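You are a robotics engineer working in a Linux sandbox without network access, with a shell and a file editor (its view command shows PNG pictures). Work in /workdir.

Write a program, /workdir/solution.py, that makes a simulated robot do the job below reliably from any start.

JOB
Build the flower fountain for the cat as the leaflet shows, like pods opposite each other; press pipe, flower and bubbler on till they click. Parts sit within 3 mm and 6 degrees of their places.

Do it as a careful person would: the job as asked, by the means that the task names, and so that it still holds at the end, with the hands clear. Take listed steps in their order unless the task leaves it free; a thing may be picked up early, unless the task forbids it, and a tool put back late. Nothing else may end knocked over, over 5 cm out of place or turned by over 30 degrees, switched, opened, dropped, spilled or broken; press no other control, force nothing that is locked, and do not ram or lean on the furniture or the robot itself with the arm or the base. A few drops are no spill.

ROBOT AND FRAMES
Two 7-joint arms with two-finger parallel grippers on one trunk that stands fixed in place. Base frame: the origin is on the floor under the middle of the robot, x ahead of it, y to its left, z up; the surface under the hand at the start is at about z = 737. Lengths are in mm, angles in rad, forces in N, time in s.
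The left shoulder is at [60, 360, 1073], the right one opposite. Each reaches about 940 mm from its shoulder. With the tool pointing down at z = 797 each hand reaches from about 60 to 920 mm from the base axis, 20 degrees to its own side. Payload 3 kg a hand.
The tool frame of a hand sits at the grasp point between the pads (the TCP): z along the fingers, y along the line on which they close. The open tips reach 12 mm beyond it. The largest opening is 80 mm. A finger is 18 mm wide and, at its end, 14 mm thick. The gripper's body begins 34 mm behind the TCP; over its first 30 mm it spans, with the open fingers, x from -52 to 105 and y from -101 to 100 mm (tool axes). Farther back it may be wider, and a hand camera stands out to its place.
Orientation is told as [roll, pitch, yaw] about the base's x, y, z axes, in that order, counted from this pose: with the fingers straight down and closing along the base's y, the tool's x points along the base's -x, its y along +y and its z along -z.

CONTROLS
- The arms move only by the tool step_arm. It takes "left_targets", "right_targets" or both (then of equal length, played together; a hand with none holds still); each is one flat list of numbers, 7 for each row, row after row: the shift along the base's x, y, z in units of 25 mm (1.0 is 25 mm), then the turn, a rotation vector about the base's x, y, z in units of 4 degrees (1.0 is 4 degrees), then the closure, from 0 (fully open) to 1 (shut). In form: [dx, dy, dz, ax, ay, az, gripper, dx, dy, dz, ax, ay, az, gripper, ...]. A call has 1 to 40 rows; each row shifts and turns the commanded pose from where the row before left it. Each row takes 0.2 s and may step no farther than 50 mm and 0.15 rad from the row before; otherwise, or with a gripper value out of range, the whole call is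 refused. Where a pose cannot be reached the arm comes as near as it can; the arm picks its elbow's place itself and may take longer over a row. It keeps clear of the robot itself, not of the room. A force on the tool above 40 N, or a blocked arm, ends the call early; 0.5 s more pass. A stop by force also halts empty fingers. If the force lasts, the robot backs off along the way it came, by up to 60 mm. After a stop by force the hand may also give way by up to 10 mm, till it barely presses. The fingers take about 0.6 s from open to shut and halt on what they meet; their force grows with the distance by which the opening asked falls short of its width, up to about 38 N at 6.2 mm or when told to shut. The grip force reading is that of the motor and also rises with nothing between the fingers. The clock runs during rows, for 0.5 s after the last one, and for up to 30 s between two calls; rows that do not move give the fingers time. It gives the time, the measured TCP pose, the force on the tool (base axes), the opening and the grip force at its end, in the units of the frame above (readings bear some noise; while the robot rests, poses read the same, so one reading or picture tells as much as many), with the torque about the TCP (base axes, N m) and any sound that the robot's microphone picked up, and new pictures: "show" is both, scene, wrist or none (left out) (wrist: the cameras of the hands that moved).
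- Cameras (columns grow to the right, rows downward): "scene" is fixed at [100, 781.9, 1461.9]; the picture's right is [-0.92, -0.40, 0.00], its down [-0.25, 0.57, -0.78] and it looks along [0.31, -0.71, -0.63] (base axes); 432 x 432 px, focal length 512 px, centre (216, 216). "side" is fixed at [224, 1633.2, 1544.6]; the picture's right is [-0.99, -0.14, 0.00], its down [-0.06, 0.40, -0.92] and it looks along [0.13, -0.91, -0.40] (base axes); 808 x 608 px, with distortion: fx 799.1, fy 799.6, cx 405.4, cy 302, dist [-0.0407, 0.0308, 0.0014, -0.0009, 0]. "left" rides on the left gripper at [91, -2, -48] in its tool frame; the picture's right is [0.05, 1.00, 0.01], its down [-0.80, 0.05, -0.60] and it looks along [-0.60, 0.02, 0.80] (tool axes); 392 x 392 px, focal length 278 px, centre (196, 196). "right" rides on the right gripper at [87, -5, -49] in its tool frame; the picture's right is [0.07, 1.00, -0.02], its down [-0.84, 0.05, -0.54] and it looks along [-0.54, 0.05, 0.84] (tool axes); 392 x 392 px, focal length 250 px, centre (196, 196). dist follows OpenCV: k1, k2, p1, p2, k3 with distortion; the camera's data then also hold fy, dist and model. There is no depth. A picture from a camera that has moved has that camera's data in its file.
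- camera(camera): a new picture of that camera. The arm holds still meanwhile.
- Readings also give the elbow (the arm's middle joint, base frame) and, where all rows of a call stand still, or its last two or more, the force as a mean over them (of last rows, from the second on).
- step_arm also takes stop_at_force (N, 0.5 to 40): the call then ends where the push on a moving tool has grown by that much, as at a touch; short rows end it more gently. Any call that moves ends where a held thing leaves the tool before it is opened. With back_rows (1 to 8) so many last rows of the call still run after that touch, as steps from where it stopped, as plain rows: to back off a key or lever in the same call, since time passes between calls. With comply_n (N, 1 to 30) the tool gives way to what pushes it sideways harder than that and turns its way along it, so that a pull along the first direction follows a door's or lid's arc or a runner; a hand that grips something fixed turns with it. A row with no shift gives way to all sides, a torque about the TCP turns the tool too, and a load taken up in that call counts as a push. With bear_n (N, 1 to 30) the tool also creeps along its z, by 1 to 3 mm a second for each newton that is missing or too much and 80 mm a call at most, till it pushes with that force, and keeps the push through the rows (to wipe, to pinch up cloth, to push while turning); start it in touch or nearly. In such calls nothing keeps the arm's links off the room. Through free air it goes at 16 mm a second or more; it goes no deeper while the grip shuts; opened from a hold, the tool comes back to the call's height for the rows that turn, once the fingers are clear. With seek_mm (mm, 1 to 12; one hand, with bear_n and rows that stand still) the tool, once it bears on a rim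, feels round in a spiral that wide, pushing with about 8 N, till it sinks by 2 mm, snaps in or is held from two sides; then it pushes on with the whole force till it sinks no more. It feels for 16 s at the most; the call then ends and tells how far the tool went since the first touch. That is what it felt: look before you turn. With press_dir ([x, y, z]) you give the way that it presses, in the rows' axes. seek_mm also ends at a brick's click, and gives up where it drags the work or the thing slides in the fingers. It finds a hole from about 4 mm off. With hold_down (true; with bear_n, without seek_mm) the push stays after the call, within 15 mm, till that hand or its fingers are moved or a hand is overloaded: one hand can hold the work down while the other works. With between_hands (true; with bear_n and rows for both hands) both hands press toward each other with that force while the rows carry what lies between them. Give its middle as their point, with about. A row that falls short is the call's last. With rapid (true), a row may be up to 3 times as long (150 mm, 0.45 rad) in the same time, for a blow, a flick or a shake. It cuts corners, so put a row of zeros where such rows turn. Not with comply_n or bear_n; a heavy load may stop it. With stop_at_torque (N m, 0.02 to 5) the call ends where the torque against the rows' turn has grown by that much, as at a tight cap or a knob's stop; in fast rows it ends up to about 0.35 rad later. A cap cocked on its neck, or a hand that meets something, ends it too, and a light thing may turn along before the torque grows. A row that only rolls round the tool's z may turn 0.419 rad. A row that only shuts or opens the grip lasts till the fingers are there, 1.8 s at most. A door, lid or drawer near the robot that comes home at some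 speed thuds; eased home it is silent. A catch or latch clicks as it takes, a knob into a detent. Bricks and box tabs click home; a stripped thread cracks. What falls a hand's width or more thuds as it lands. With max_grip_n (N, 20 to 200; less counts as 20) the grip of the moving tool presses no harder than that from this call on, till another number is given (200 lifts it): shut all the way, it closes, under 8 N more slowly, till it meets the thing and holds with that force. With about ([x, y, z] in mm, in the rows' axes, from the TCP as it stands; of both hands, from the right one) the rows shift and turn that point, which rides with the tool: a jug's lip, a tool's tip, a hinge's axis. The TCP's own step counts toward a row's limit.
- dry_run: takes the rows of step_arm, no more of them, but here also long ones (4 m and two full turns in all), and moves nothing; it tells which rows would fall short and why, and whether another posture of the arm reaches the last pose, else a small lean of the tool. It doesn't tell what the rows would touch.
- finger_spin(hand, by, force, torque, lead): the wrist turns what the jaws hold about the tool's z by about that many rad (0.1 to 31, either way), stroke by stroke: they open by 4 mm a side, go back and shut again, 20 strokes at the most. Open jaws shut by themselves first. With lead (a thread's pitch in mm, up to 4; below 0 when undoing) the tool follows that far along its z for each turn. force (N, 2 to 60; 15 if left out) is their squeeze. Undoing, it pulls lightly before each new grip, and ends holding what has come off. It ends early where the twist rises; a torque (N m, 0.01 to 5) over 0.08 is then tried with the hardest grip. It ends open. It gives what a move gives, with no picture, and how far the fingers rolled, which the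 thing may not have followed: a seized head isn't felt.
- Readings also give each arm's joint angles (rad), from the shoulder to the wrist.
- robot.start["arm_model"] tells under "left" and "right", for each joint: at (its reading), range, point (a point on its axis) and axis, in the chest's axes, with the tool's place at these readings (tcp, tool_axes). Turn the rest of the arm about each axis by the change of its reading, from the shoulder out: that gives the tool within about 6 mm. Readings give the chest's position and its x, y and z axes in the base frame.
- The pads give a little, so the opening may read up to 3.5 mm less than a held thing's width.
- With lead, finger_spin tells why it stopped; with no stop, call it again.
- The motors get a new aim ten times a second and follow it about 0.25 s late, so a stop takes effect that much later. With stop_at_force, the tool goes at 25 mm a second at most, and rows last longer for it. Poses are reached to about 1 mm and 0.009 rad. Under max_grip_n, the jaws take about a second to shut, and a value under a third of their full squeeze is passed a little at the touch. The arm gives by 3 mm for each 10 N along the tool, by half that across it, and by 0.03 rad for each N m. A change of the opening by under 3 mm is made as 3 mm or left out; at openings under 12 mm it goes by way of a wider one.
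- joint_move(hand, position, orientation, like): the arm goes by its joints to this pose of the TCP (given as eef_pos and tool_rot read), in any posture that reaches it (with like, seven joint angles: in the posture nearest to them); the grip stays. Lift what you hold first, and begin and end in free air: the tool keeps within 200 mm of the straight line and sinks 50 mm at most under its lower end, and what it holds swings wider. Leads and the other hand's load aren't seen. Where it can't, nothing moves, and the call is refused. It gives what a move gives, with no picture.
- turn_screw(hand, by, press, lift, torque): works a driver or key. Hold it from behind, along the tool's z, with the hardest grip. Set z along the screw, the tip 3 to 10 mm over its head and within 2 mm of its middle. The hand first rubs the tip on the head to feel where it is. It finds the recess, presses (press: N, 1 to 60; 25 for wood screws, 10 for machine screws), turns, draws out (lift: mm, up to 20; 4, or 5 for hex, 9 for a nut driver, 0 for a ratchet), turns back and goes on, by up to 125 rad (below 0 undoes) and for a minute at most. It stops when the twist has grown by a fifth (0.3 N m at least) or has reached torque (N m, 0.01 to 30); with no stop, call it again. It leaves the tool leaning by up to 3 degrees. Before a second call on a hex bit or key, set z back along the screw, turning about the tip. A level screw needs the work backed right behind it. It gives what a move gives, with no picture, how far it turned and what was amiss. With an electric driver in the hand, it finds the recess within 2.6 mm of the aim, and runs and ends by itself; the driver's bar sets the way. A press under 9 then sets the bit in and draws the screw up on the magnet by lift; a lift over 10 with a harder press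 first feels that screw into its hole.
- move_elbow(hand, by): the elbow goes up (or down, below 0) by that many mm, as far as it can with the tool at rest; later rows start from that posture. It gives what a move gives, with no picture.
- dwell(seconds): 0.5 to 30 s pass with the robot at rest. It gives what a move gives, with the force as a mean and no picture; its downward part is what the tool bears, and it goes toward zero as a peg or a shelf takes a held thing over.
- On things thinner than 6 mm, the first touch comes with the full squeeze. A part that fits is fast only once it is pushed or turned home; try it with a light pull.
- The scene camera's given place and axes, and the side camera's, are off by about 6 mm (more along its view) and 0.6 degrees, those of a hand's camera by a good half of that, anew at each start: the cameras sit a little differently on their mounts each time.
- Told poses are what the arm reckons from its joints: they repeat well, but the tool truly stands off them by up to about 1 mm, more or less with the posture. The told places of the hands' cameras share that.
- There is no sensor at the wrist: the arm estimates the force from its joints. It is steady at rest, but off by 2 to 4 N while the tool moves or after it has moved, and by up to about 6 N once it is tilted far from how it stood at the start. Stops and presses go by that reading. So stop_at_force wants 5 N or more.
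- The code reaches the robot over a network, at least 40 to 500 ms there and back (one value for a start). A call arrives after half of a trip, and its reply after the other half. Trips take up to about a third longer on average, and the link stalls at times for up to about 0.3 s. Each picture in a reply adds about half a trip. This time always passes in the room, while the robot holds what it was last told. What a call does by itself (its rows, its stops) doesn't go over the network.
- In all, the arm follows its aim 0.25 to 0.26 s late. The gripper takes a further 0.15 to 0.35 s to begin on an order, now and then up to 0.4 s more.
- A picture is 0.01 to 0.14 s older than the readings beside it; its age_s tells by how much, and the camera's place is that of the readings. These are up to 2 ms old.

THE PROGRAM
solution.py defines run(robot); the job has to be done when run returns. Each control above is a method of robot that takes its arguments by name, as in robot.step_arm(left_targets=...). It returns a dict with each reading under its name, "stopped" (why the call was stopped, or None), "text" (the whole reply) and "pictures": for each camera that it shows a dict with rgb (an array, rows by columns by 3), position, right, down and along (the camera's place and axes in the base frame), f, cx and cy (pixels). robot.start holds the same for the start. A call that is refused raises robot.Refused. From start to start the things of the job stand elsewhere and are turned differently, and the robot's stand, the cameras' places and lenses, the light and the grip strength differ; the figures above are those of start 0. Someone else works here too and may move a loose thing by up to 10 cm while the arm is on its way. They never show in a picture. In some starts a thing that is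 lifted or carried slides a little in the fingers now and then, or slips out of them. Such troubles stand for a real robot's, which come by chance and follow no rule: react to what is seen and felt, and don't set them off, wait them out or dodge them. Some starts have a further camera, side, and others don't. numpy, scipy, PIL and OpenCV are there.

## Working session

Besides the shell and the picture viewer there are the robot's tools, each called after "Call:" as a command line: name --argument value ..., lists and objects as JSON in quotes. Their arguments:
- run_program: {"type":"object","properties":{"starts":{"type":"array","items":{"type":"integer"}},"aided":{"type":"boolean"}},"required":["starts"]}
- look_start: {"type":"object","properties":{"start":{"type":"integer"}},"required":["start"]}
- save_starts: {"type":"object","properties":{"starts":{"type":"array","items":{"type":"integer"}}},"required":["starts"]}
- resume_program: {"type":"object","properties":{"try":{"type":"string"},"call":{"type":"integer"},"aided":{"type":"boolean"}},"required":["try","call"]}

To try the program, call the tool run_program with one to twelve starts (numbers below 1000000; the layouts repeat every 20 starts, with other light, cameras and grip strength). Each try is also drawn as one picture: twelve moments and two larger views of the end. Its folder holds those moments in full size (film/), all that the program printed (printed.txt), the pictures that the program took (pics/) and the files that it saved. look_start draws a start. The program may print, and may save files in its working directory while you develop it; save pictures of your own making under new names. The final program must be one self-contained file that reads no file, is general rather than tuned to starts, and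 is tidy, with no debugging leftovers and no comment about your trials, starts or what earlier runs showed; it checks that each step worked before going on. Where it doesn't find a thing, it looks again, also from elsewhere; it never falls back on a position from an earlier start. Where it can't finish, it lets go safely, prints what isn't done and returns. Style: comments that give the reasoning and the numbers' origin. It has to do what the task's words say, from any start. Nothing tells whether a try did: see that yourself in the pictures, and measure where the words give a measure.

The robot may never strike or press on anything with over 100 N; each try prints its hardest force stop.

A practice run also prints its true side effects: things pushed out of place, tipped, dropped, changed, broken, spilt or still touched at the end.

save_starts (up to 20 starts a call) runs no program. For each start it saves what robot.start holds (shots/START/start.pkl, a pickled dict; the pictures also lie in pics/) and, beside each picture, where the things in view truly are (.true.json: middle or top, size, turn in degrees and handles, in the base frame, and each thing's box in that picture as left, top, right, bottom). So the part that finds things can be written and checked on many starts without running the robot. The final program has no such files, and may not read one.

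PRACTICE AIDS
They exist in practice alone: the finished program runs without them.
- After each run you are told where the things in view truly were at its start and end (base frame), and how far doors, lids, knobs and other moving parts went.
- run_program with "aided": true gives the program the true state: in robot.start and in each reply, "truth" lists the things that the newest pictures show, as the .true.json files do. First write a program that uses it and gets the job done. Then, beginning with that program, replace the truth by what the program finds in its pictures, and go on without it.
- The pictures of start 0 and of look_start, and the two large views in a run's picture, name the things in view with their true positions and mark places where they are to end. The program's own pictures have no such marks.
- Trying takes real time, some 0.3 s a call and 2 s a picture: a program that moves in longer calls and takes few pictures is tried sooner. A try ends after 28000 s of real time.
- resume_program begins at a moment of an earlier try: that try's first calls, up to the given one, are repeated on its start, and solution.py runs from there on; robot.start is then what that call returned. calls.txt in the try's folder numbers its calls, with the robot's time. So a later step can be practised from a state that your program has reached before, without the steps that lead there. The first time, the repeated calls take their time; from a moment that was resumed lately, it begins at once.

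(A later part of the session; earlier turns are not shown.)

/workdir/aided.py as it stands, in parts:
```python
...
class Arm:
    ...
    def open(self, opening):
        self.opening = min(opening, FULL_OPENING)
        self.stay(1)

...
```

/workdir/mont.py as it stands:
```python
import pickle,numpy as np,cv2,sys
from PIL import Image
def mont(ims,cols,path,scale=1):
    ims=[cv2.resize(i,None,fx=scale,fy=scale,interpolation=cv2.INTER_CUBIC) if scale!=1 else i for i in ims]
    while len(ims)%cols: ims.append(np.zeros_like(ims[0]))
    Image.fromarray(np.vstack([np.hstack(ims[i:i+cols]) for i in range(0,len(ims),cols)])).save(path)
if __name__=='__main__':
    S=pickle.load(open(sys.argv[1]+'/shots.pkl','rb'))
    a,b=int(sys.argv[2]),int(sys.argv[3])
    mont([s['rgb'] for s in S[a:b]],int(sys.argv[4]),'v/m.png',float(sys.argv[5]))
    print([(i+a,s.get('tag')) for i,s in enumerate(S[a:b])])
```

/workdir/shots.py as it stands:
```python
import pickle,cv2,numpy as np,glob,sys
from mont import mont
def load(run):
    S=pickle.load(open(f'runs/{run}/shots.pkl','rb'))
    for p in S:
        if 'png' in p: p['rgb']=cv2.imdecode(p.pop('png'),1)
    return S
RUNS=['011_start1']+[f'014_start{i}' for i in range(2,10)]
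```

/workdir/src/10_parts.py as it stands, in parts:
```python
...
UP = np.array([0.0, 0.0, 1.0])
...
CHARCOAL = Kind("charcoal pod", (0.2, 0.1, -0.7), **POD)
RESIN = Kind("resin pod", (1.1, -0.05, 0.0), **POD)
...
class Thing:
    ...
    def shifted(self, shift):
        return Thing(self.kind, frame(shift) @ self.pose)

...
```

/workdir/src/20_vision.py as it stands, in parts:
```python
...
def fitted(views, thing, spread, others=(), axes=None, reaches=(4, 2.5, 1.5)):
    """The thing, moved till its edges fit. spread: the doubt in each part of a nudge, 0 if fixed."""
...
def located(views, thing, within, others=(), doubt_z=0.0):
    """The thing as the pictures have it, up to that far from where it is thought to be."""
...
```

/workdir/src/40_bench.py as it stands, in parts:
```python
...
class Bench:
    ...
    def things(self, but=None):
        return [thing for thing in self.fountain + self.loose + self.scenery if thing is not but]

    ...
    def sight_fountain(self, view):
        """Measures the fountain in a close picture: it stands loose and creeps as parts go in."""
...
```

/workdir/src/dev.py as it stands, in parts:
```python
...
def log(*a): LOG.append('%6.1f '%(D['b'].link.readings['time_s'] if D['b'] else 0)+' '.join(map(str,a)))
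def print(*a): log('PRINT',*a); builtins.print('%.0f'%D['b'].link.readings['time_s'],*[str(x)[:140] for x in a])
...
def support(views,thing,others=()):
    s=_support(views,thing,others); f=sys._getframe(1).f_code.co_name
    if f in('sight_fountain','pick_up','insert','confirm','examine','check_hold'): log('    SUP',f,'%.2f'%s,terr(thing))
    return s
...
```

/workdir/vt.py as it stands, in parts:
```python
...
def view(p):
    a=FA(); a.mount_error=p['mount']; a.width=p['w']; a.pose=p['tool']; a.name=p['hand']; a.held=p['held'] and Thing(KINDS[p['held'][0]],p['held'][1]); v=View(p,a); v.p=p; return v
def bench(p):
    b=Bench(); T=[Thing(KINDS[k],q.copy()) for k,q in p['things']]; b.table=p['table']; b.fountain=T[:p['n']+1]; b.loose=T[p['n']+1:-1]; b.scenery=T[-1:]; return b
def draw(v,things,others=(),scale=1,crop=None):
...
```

```bash
cd /workdir && ls runs/*016* ; for d in runs/*016*; do echo == $d; grep -E "SUP (check_hold|insert|confirm)" $d/log.txt | head -70; break; done
```

```text
runs/016_start15:
calls.txt
film
film.png
log.txt
pics
printed.txt
shots.pkl
solution.py

runs/016_start2:
calls.txt
film
film.png
log.txt
pics
printed.txt
shots.pkl
solution.py

runs/016_start5:
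calls.txt
film
film.png
log.txt
pics
printed.txt
shots.pkl
solution.py

runs/016_start8:
calls.txt
film
film.png
log.txt
pics
printed.txt
shots.pkl
solution.py
== runs/016_start15
 128.8     SUP check_hold 0.88 pump err [ 0.2 -0.4 -0.4] dyaw -0.3 tilt 0/0
 128.8     SUP check_hold 0.85 pump err [ 0.2 -0.2 -0.1] dyaw 0.0 tilt 0/0
 128.8     SUP check_hold 0.92 pump err [ 0.3 -0.9 -0.9] dyaw -0.1 tilt 1/0
 128.8     SUP insert 0.93 basin err [-0.4  0.3 -0.7] dyaw -0.2 tilt 0/0
 144.5     SUP confirm 0.86 pump err [ 0.2  0.1 -0.2] dyaw 0.2 tilt 0/0
 167.7     SUP check_hold 0.86 foam block err [-0.  -0.4 -0.5] dyaw -0.0 tilt 0/1
 167.7     SUP check_hold 0.91 foam block err [-0.1 -0.3 -0.2] dyaw 1.1 tilt 0/1
 167.7     SUP check_hold 0.92 foam block err [ 0.1 -0.8 -0.5] dyaw 0.5 tilt 1/1
 167.7     SUP insert 0.92 basin err [-0.3  0.3 -0.7] dyaw -0.2 tilt 0/0
 180.7     SUP confirm 0.81 foam block err [-0.8  0.4  0.1] dyaw 0.2 tilt 0/0
 249.9     SUP check_hold 0.88 foam block err [ 0.8 -0.8 -1.4] dyaw -0.1 tilt 0/1
 249.9     SUP check_hold 0.92 foam block err [ 0.8 -0.8 -1.3] dyaw 2.9 tilt 0/1
 249.9     SUP check_hold 0.95 foam block err [ 0.6  0.  -1. ] dyaw 2.1 tilt 2/1
 249.9     SUP insert 0.85 basin err [-0.6  0.6 -0.7] dyaw -0.3 tilt 0/0
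 264.9     SUP confirm 0.73 foam block err [-0.1 -0.1 -0.1] dyaw 0.1 tilt 0/0
 302.4     SUP check_hold 0.68 pipe err [-0.4 -0.4 -0.8] dyaw 0.0 tilt 0/0
 302.4     SUP check_hold 0.67 pipe err [-0.4 -0.4 -0.7] dyaw 0.0 tilt 0/0
 302.4     SUP check_hold 0.68 pipe err [-0.5 -0.4 -0.7] dyaw 0.0 tilt 1/0
 302.4     SUP insert 0.86 basin err [-1.4 -0.3 -0.7] dyaw -0.2 tilt 0/0
 345.4     SUP check_hold 0.93 filter carrier err [ 0.3 -0.2 -1. ] dyaw 0.2 tilt 0/0
 345.4     SUP check_hold 0.93 filter carrier err [ 0.3 -0.2 -0.8] dyaw 0.3 tilt 0/0
 345.4     SUP check_hold 0.94 filter carrier err [ 0.3 -0.2 -0.7] dyaw 0.3 tilt 0/0
 364.5     SUP confirm 0.90 filter carrier err [ 0.  -0.2 -0.7] dyaw 0.3 tilt 0/0
 388.0     SUP check_hold 0.94 charcoal pod err [ 0.1 -0.1 -0.6] dyaw 0.0 tilt 0/0
 388.0     SUP check_hold 0.93 charcoal pod err [ 0.1 -0.2 -0.7] dyaw 0.0 tilt 0/0
 388.0     SUP check_hold 0.99 charcoal pod err [ 0.4  0.4 -0.9] dyaw 0.0 tilt 0/0
 388.0     SUP insert 0.91 filter carrier err [ 0.1  0.3 -0.7] dyaw 0.3 tilt 0/0
 404.9     SUP confirm 0.59 charcoal pod err [-0.7 -2.1  0.8] dyaw 0.0 tilt 0/0
 430.2     SUP check_hold 0.80 resin pod err [ 0.4  0.4 -0.2] dyaw 0.0 tilt 0/1
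 430.2     SUP check_hold 0.90 resin pod err [ 0.3  0.5 -0.6] dyaw 0.0 tilt 0/1
 430.2     SUP check_hold 0.98 resin pod err [-0.3  0.8 -0.8] dyaw 0.0 tilt 1/1
 430.2     SUP insert 0.87 filter carrier err [-0.7 -0.3 -0.7] dyaw 0.5 tilt 0/0
 444.6     SUP confirm 0.70 resin pod err [ 1.6 -0.1  0.4] dyaw -0.0 tilt 0/0
 467.2     SUP check_hold 0.98 charcoal pod err [ 0.1 -1.1 -1.2] dyaw -0.0 tilt 0/0
 467.2     SUP check_hold 0.98 charcoal pod err [ 0.2 -1.  -1. ] dyaw -0.0 tilt 0/0
 467.2     SUP check_hold 0.98 charcoal pod err [ 0.2 -0.9 -0.9] dyaw -0.0 tilt 0/0
 467.2     SUP insert 0.82 filter carrier err [-0.4 -0.4 -0.7] dyaw 0.5 tilt 0/0
 484.4     SUP confirm 0.70 charcoal pod err [-0.   0.4  3.8] dyaw 0.0 tilt 0/0
```

```bash
cd /workdir && cat > sup.py <<'E'
"""python sup.py RUNPREFIX...: lowest supports for each check, and largest errors"""
import sys,glob,re,collections,numpy as np
R=collections.defaultdict(list)
for pre in sys.argv[1:]:
  for f in sorted(glob.glob(f'runs/{pre}*/log.txt')):
    r=f.split('/')[1].replace('_start','/'); prev=[]
    for l in open(f):
        m=re.match(r'\s*([\d.]+)\s+SUP (\w+) ([\d.]+) ([a-z ]+?) (?:err \[(.*?)\]|at)',l)
        if not m: continue
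        e=np.array(m[5].split(),float) if m[5] else np.zeros(3)
        rec=(float(m[3]),r,m[1],e)
        if m[2]=='check_hold':
            prev.append(rec)
            if len(prev)<3: continue
            k=int(np.argmax([p[0]-.15*i for i,p in enumerate(prev)])); rec=prev[k]
            if k or abs(rec[3]).max()>1.8: print('hold',r,m[1],m[4],k,[(p[0],list(p[3].round(1).tolist())) for p in prev])
            prev=[]
        R[m[2],m[4]].append(rec)
for k in sorted(R):
    v=R[k]; lo=min(v,key=lambda x:x[0]); w=max(v,key=lambda x:np.hypot(*x[3][:2])); z=max(v,key=lambda x:abs(x[3][2]))
    print(f'{k[0][:8]:8} {k[1][:10]:10} n{len(v):3} sup min {lo[0]:.2f} ({lo[1]} {lo[2]}) med {np.median([x[0] for x in v]):.2f} xy max {np.hypot(*w[3][:2]):.1f} ({w[1]} {w[2]}) z {z[3][2]:.1f}')
E
python sup.py 016
```

```text
hold 016/2 194.2 foam block 1 [(0.51, [-0.7, 1.4, -0.3]), (0.84, [-0.7, 1.3, 0.2]), (0.84, [-0.7, 1.2, 0.3])]
hold 016/2 639.6 resin pod 2 [(0.39, [-0.6, 1.0, -0.4]), (0.63, [-0.5, 1.1, 0.0]), (0.89, [-1.4, 2.1, -0.6])]
hold 016/5 164.8 foam block 1 [(0.13, [0.3, -0.2, -1.7]), (0.82, [0.3, -0.3, -0.4]), (0.84, [0.3, -0.3, -0.3])]
hold 016/8 537.0 charcoal pod 1 [(0.31, [-0.9, -1.0, 1.5]), (0.56, [-1.0, -1.0, 0.3]), (0.59, [-0.8, -3.1, 1.5])]
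check_ho bubbler    n  2 sup min 0.76 (016/2 953.1) med 0.82 xy max 1.3 (016/2 953.1) z 1.1
check_ho charcoal p n  8 sup min 0.56 (016/8 537.0) med 0.93 xy max 1.4 (016/8 537.0) z -1.2
check_ho drinking d n  2 sup min 0.89 (016/2 791.1) med 0.90 xy max 1.2 (016/8 750.9) z -0.3
check_ho filter car n  4 sup min 0.85 (016/5 403.2) med 0.89 xy max 0.6 (016/8 344.9) z -1.0
check_ho flower     n  2 sup min 0.71 (016/2 884.2) med 0.73 xy max 0.5 (016/8 827.7) z -0.2
check_ho foam block n  8 sup min 0.81 (016/8 227.4) med 0.85 xy max 1.8 (016/2 389.8) z -1.4
check_ho leaf colla n  2 sup min 0.69 (016/8 788.2) med 0.74 xy max 0.6 (016/2 842.5) z 0.2
check_ho pipe       n  4 sup min 0.43 (016/2 432.1) med 0.62 xy max 1.5 (016/2 432.1) z -0.8
check_ho pump       n  4 sup min 0.77 (016/2 150.6) med 0.88 xy max 1.3 (016/2 150.6) z -0.7
check_ho resin pod  n  5 sup min 0.80 (016/15 430.2) med 0.92 xy max 2.5 (016/2 639.6) z -0.6
confirm  charcoal p n  8 sup min 0.59 (016/15 404.9) med 0.70 xy max 2.2 (016/15 404.9) z 6.3
confirm  drinking d n  2 sup min 0.94 (016/2 808.0) med 0.95 xy max 1.2 (016/8 768.5) z -0.7
confirm  filter car n  4 sup min 0.87 (016/5 421.6) med 0.90 xy max 0.7 (016/8 361.1) z -0.7
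confirm  foam block n  8 sup min 0.68 (016/2 212.0) med 0.78 xy max 1.6 (016/2 406.9) z 6.2
confirm  leaf colla n  2 sup min 0.82 (016/8 803.8) med 0.82 xy max 0.5 (016/2 855.3) z -0.6
confirm  pump       n  4 sup min 0.74 (016/5 142.9) med 0.84 xy max 1.4 (016/2 167.9) z 0.3
confirm  resin pod  n  5 sup min 0.70 (016/15 444.6) med 0.80 xy max 1.6 (016/15 444.6) z 1.3
examine  charcoal p n  6 sup min 0.24 (016/5 541.8) med 0.84 xy max 288.9 (016/5 622.8) z 19.1
examine  foam block n  3 sup min 0.80 (016/5 286.0) med 0.85 xy max 0.8 (016/5 286.0) z 0.8
insert   basin      n 16 sup min 0.72 (016/2 194.2) med 0.86 xy max 1.4 (016/15 302.4) z -0.7
insert   drinking d n  6 sup min 0.92 (016/2 953.1) med 0.94 xy max 1.3 (016/8 879.3) z -0.3
insert   filter car n 13 sup min 0.76 (016/8 693.9) med 0.87 xy max 1.2 (016/2 639.6) z -0.7
pick_up  bubbler    n  4 sup min 0.77 (016/2 942.9) med 0.90 xy max 1.6 (016/2 936.5) z 0.5
pick_up  charcoal p n 16 sup min 0.49 (016/8 525.1) med 0.99 xy max 1.0 (016/2 678.3) z -1.7
pick_up  drinking d n  4 sup min 0.90 (016/8 735.9) med 0.95 xy max 0.8 (016/2 776.0) z -1.0
pick_up  filter car n 11 sup min 0.19 (016/2 465.9) med 0.92 xy max 72.4 (016/2 465.9) z 1.5
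pick_up  flower     n  4 sup min 0.82 (016/2 867.3) med 0.88 xy max 0.8 (016/8 811.8) z -0.5
pick_up  foam block n 20 sup min 0.87 (016/2 176.6) med 0.95 xy max 1.6 (016/2 176.6) z -1.4
pick_up  leaf colla n  4 sup min 0.82 (016/8 778.1) med 0.88 xy max 0.7 (016/8 778.1) z -0.4
pick_up  pipe       n  8 sup min 0.76 (016/2 416.1) med 0.82 xy max 0.9 (016/5 303.0) z -1.5
pick_up  pump       n  8 sup min 0.96 (016/5 114.9) med 0.99 xy max 0.9 (016/8 128.8) z -1.1
pick_up  resin pod  n 10 sup min 0.79 (016/2 628.7) med 0.88 xy max 1.5 (016/2 628.7) z -0.9
sight_fo basin      n 33 sup min 0.73 (016/5 187.4) med 0.83 xy max 1.3 (016/2 212.0) z -0.7
sight_fo drinking d n 10 sup min 0.94 (016/2 821.2) med 0.97 xy max 1.2 (016/8 768.5) z -0.3
sight_fo filter car n 32 sup min 0.66 (016/2 768.6) med 0.82 xy max 1.1 (016/15 484.4) z -0.7
```

```bash
cd /workdir && grep -E -B6 -A22 "^ 525.1 +SUP" runs/016_start8/log.txt | cut -c1-170; echo; grep -E -B8 -A12 "^ 639.6 +SUP" runs/016_start2/log.txt | cut -c1-170; grep STOCK runs/016*/log.txt | cut -c1-150
```

```text
 498.5 PLAN charcoal pod right cost 1.8  [728.3  18.9 794.2] [100.3 -15. ]
 517.1   shot 72 try_step right [675.8  92.9 896.2] [154.  17.]
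 517.1     SUP sight_fountain 0.85 filter carrier err [-0.4  0.1 -0.3] dyaw -0.5 tilt 0/0
 520.3   shot 73 pick_up right [673.8  39.2 869.2] [160.2  17. ]
 520.3     SUP pick_up 0.99 charcoal pod err [-0.4 -0.9  1.1] dyaw -0.0 tilt 6/0
 525.1   shot 74 pick_up right [730.3  20.1 845. ] [100.2 -14.8]
 525.1     SUP pick_up 0.49 charcoal pod err [-0.5 -0.8  0.9] dyaw -0.0 tilt 6/0
 531.4    right {'stop_at_force': 7} [729.6, 19.3, 819.0] F [1.3, 1.3, 0.7] w 53.4 
 533.4    right {'max_grip_n': 200} [729.6, 19.4, 819.2] F [1.3, 1.2, 0.8] w 38.4 
 534.6   SEAT [729.4  20.2 792.7] home z 818.0
 537.0   shot 75 insert right [731.   19.7 910.8] [ 94.2 -17.2]
 537.0     SUP check_hold 0.31 charcoal pod err [-0.9 -1.   1.5] dyaw 0.0 tilt 6/2
 537.0     SUP check_hold 0.56 charcoal pod err [-1.  -1.   0.3] dyaw 0.0 tilt 6/2
 537.0     SUP check_hold 0.59 charcoal pod err [-0.8 -3.1  1.5] dyaw -0.0 tilt 6/2
 537.0     SUP insert 0.91 filter carrier err [-0.2 -0.2 -0.3] dyaw -0.5 tilt 0/0
 544.1    right {'stop_at_force': 7} [732.3, 20.5, 835.9] F [2.3, 0.6, 1.1] w 38.4 
 547.8    right {'stop_at_force': 7} [730.5, 20.3, 826.0] F [2.4, 1.4, -0.5] w 38.4 ['touch']
 550.7    right {'bear_n': 12, 'seek_mm': 3} [729.7, 19.8, 818.9] F [2.3, 1.2, 0.6] w 38.4 ['the right tool went since the first touch: [-1.1, -0.1, -7.0]', 'stopped in r
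 553.3   shot 76 confirm right [730.   19.9 856.2] [ 94.2 -17.2]
 557.3   shot 77 confirm right [698.9  65.2 917. ] [124.4  17.1]
 557.3     SUP sight_fountain 0.86 filter carrier err [-0.6 -0.1 -0.3] dyaw -0.5 tilt 0/0
 557.3     SUP confirm 0.70 charcoal pod err [-0.5 -0.3 -0.7] dyaw 0.0 tilt 0/0
 557.3 PLAN resin pod left cost 0.5  [516.5 363.1 737.7] [45. -0.]
 570.4   shot 78 try_step left [749.6 118.8 897.6] [64.3 17.4]
 570.4     SUP sight_fountain 0.87 filter carrier err [-0.3  0.3 -0.3] dyaw -0.5 tilt 0/0
 575.5   shot 79 pick_up left [556.3 405.1 812.7] [45.1 17.1]
 575.5     SUP pick_up 0.90 resin pod err [ 0.6  0.6 -0.3] dyaw -0.0 tilt 0/0
 578.0   shot 80 pick_up left [516.9 362.6 785.5] [45.1 -0.2]
 578.0     SUP pick_up 0.93 resin pod err [ 0.7  0.4 -0.5] dyaw -0.0 tilt 0/0

 625.8   shot 87 pick_up right [361.1 117.6 806.3] [135.  17.]
 625.8     SUP pick_up 0.86 resin pod err [-1.   0.9  0.1] dyaw -0.0 tilt 0/0
 628.7   shot 88 pick_up right [403.2  75.9 779.2] [135.2  -0.2]
 628.7     SUP pick_up 0.79 resin pod err [-1.1  1.   0.4] dyaw -0.0 tilt 0/0
 631.6    right {'stop_at_force': 7} [403.8, 75.5, 754.6] F [0.3, -0.7, 0.7] w 54.0 
 633.7    right {'max_grip_n': 200} [403.7, 75.5, 754.7] F [0.3, -0.6, 0.6] w 38.8 
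 635.1   SEAT [569.  122.3 786.1] home z 809.4
 639.6   shot 89 insert right [570.1 121.4 901.7] [135.1   0. ]
 639.6     SUP check_hold 0.39 resin pod err [-0.6  1.  -0.4] dyaw -0.0 tilt 0/1
 639.6     SUP check_hold 0.63 resin pod err [-0.5  1.1  0. ] dyaw -0.0 tilt 0/1
 639.6     SUP check_hold 0.89 resin pod err [-1.4  2.1 -0.6] dyaw -0.0 tilt 0/1
 639.6     SUP insert 0.85 filter carrier err [-0.8  0.9  0.1] dyaw 0.1 tilt 0/0
 647.0    right {'stop_at_force': 7} [570.5, 120.5, 823.7] F [0.4, -0.5, 0.1] w 38.8 
 649.4    right {'stop_at_force': 7} [570.1, 120.7, 809.5] F [1.1, -0.5, 1.0] w 38.8 ['touch']
 652.5   shot 90 confirm right [570.2 120.4 847.7] [134.8  -0.2]
 655.5   shot 91 confirm right [529.9 161.7 911.2] [134.9  17.2]
 655.5     SUP sight_fountain 0.76 filter carrier err [-0.6  0.8  0.1] dyaw 0.2 tilt 0/0
 655.5     SUP confirm 0.77 resin pod err [-0.2 -0.1  1.3] dyaw 0.0 tilt 0/0
 655.5 PLAN charcoal pod left cost 0.4  [432.5 442.7 731.1] [-90.  -0.]
 670.2   shot 92 try_step left [563.4  48.5 888.9] [-134.6   17.3]
 670.2     SUP sight_fountain 0.82 filter carrier err [ 0.5 -0.7  0.1] dyaw -0.1 tilt 0/0
 675.1   shot 93 pick_up left [432.4 384.3 807.2] [-90.3  17.2]
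 675.1     SUP pick_up 0.99 charcoal pod err [-0.1 -1.   0.1] dyaw 0.0 tilt 0/0
 678.3   shot 94 pick_up left [431.8 441.7 778.8] [-89.9  -0.1]
runs/016_start15/log.txt:  89.6 STOCK table 744.3 [array([ 0.2, -2.5,  2.7]), array([-0.2,  3.1, -1.8])]
runs/016_start2/log.txt: 107.8 STOCK table 731.1 [array([ 0.6,  2.2, -2.8]), array([ 2.3, -0.8,  7.8])]
runs/016_start2/log.txt: 306.3 STOCK table 731.1 [array([ 0.6,  2.2, -2.8]), array([ 2.3, -0.8,  7.8])]
runs/016_start2/log.txt: 506.2 STOCK table 731.1 [array([ 0.6,  2.2, -2.8]), array([ 2.3, -0.8,  7.8])]
runs/016_start5/log.txt:  90.7 STOCK table 738.7 [array([-1.8,  1.9, -0.5]), array([-3.2, -0.1, -0.8])]
runs/016_start5/log.txt: 286.0 STOCK table 738.7 [array([-1.8,  1.9, -0.5]), array([-3.2, -0.1, -0.8])]
runs/016_start8/log.txt: 100.6 STOCK table 737.7 [array([ 2.6, -0.1, -1.3]), array([ 2.2, -2.8, 10. ])]
runs/016_start8/log.txt: 498.5 STOCK table 737.7 [array([ 2.6, -0.1, -1.3]), array([ 2.2, -2.8, 10. ])]
```

```bash
cd /workdir && awk '$1>=361 && $1<=499' runs/016_start8/log.txt | grep -v "survey" | cut -c1-230
```

```text
 361.1   shot 49 confirm right [713.1  79.7 891.1] [139.7  42.8]
 361.1     SUP sight_fountain 0.89 filter carrier err [-0.6 -0.4 -0.3] dyaw -0.5 tilt 0/0
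 361.1     SUP confirm 0.89 filter carrier err [-0.6 -0.3  0. ] dyaw -0.5 tilt 0/0
 361.1 PLAN charcoal pod left cost 0.1  [494.2 175.1 737.7] [-75.  -0.]
 376.4   shot 50 try_step left [699.9  18.  896.7] [-115.7   17.3]
 376.4     SUP sight_fountain 0.91 filter carrier err [ 0.2 -0.1 -0.3] dyaw -0.5 tilt 0/0
 380.2   shot 51 pick_up left [510.4 118.2 813.3] [-74.7  17.1]
 380.2     SUP pick_up 0.99 charcoal pod err [ 0.2 -0.2 -0.3] dyaw 0.0 tilt 0/0
 383.8   shot 52 pick_up left [493.6 174.7 786.3] [-75.   -0.1]
 383.8     SUP pick_up 0.98 charcoal pod err [ 0.1 -0.3 -0.5] dyaw 0.0 tilt 0/0
 390.2    left {'stop_at_force': 7} [494.0, 175.2, 760.9] F [1.3, -0.3, 1.1] w 54.7 
 392.1    left {'max_grip_n': 200} [494.0, 175.2, 761.0] F [1.3, -0.2, 1.1] w 38.8 
 393.4   SEAT [730.   20.  792.7] home z 816.2
 398.5   shot 53 insert left [729.8  20.6 909.7] [-85.6  -0.1]
 398.5     SUP check_hold 0.98 charcoal pod err [-0.3  0.   0.1] dyaw -0.0 tilt 0/0
 398.5     SUP check_hold 0.98 charcoal pod err [-0.3  0.   0. ] dyaw -0.0 tilt 0/0
 398.5     SUP check_hold 0.99 charcoal pod err [-0.3 -0.4 -0.2] dyaw -0.0 tilt 0/0
 398.5     SUP insert 0.91 filter carrier err [-0.2  0.1 -0.3] dyaw -0.5 tilt 0/0
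 405.8    left {'stop_at_force': 7} [729.7, 20.3, 831.4] F [1.7, 0.3, 1.6] w 38.8 
 408.1    left {'stop_at_force': 7} [729.8, 20.4, 816.0] F [1.1, -0.2, 1.2] w 38.8 ['touch']
 410.7   shot 54 confirm left [729.8  20.7 853.5] [-85.6  -0.1]
 414.0   shot 55 confirm left [706.2 -29.4 917.8] [-115.4   17.3]
 414.0     SUP sight_fountain 0.85 filter carrier err [-0.  -0.3 -0.3] dyaw -0.5 tilt 0/0
 414.0     SUP confirm 0.73 charcoal pod err [0.5 1.2 6.3] dyaw 0.0 tilt 0/0
 414.0 PRINT Looking again: the charcoal pod does not sit right.
 427.6 PRINT Looking again: the left arm finds no way.
 468.2   shot 66 examine left [743.8 203.8 852.6] [-40.2  17.1]
 471.8   shot 67 examine left [703.6 249.6 846.3] [-96.7   0.1]
 478.2   shot 68 examine left [699.2 230.1 846.5] [75.3  0. ]
 478.2     SUP examine 0.99 charcoal pod err [ 0.5 -0.1 -0.5] dyaw 0.0 tilt 1/0
 487.9   shot 69 examine left [749.2   9.2 918.7] [-27.   0.]
 492.1   shot 70 examine left [734.8  28.3 904.1] [-112.8    0.2]
 498.5   shot 71 examine left [724.6  10.4 902.8] [59.2 -0.2]
 498.5     SUP examine 0.71 charcoal pod err [-0.7 -0.5  1.1] dyaw -0.0 tilt 6/0
 498.5 STOCK table 737.7 [array([ 2.6, -0.1, -1.3]), array([ 2.2, -2.8, 10. ])]
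 498.5      basin err [ 0.  -1.7 -0.3] dyaw -0.5 tilt 0/0
 498.5      pump err [ 0.  -0.7 -0.3] dyaw -0.5 tilt 0/0
 498.5      foam block err [ 0.  -1.6 -0.2] dyaw 0.5 tilt 0/0
 498.5      foam block err [ 0.1 -1.8 -0.2] dyaw -0.5 tilt 0/0
 498.5      pipe err [ 0.  -0.4 -0.3] dyaw -0.0 tilt 0/0
 498.5      filter carrier err [-0.1 -0.3 -0.3] dyaw -0.5 tilt 0/0
 498.5      drinking dish err [-0.   0.8 -1. ] dyaw 0.3 tilt 0/0
 498.5      leaf collar err [0.  0.1 0.2] dyaw 0.1 tilt 0/0
 498.5      flower err [ 0.7  0.1 -0.3] dyaw 0.2 tilt 0/0
 498.5      bubbler err [-0.7  0.4  0.3] dyaw -0.0 tilt 0/0
 498.5      resin pod err [ 0.5  1.1 -0.3] dyaw -0.0 tilt 0/0
 498.5      resin pod err [ 0.1 -1.  -0.3] dyaw 0.0 tilt 0/0
 498.5      charcoal pod err [ 0.5 -0.2 -0.5] dyaw 0.0 tilt 0/0
 498.5      charcoal pod err [-0.7 -0.5  1.1] dyaw -0.0 tilt 6/0
 498.5 PLAN charcoal pod right cost 1.8  [728.3  18.9 794.2] [100.3 -15. ]
```

```bash
cd /workdir && cat > a.py <<'E'
from vt import *
import collections
R=collections.defaultdict(list)
for r in ['016_start2','016_start5','016_start8','016_start15']:
    S=load(r)
    for i,p in enumerate(S[:-1]):
        if p['tag']=='confirm' and S[i+1]['tag']=='confirm':
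            b=bench(p); t=b.fountain[-1]
            V=[view(p),view(S[i+1])]; b.sight_fountain(V[1]); o=b.things(t)
            s=fitted(V,t,(1,1,0.5,0,0,0.05*(t.kind.symmetry>0)),o,reaches=(4,2.5,1.5))
            u=located(V,t,3,o,6)
            up=located(V,t.shifted(UP*7),3,o,0)
            j=max(k for k in range(i) if S[k]['tag']=='try_step'); E=[view(S[j])]
            e=fitted(E,t,(1,1,0.5,0,0,0.05*(t.kind.symmetry>0)),o)
            R[t.kind.name].append((support(V,s,o),support(V,u,o),support(V,up,o),support(E,e,o),np.linalg.norm(s.foot-t.foot)))
np.set_printoptions(precision=2)
for k,v in R.items(): print(k); print(np.array(v).T)
E
python a.py
```

```text
pump
[[0.93 0.79 0.95 0.89]
 [0.94 0.8  0.95 0.89]
 [0.52 0.64 0.57 0.62]
 [0.52 0.45 0.49 0.47]
 [0.52 0.74 0.55 0.86]]
foam block
[[0.77 0.83 0.89 0.83 0.9  0.88 0.82 0.81]
 [0.77 0.84 0.89 0.83 0.9  0.87 0.82 0.81]
 [0.64 0.44 0.55 0.64 0.52 0.74 0.61 0.64]
 [0.47 0.19 0.36 0.34 0.43 0.5  0.29 0.61]
 [0.87 0.67 0.96 1.1  0.41 1.06 0.25 0.91]]
filter carrier
[[0.9  0.87 0.89 0.9 ]
 [0.9  0.87 0.89 0.9 ]
 [0.49 0.48 0.5  0.48]
 [0.26 0.21 0.24 0.19]
 [0.19 0.31 0.31 0.12]]
charcoal pod
[[0.79 0.74 0.68 0.63 0.71 0.77 0.66 0.66]
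 [0.79 0.71 0.72 0.73 0.73 0.76 0.63 0.73]
 [0.55 0.64 0.71 0.72 0.62 0.68 0.69 0.65]
 [0.35 0.56 0.42 0.47 0.84 0.82 0.38 0.39]
 [0.64 0.81 1.04 0.18 0.07 0.48 0.18 1.16]]
resin pod
[[0.82 0.88 0.84 0.87 0.75]
 [0.85 0.89 0.83 0.9  0.75]
 [0.75 0.65 0.62 0.67 0.66]
 [0.47 0.44 0.44 0.53 0.45]
 [1.26 1.66 0.9  1.05 1.42]]
drinking dish
[[0.94 0.96]
 [0.94 0.96]
 [0.18 0.22]
 [0.2  0.26]
 [0.24 0.45]]
leaf collar
[[0.83 0.82]
 [0.83 0.82]
 [0.5  0.49]
 [0.24 0.27]
 [0.44 0.2 ]]
```

```bash
cd /workdir && cat > a.py <<'E'
from vt import *
I=[]
for r in ['016_start8']:
    S=load(r)
    for i,p in enumerate(S[:-1]):
        if p['tag']=='confirm' and S[i+1]['tag']=='confirm':
            b=bench(p); t=b.fountain[-1]
            if t.kind not in (CHARCOAL,RESIN): continue
            V=[view(p),view(S[i+1])]; b.sight_fountain(V[1]); o=b.things(t)
            s=fitted(V,t,(1,1,0.5,0,0,0.05*(t.kind.symmetry>0)),o,reaches=(4,2.5,1.5))
            j=max(k for k in range(i) if S[k]['tag']=='try_step'); E=[view(S[j])]
            I+=[draw(v,[s],o,2,300) for v in E+V]
mont(I[:9],3,'v/m.png')
E
python a.py
```

```text
(no output)
```

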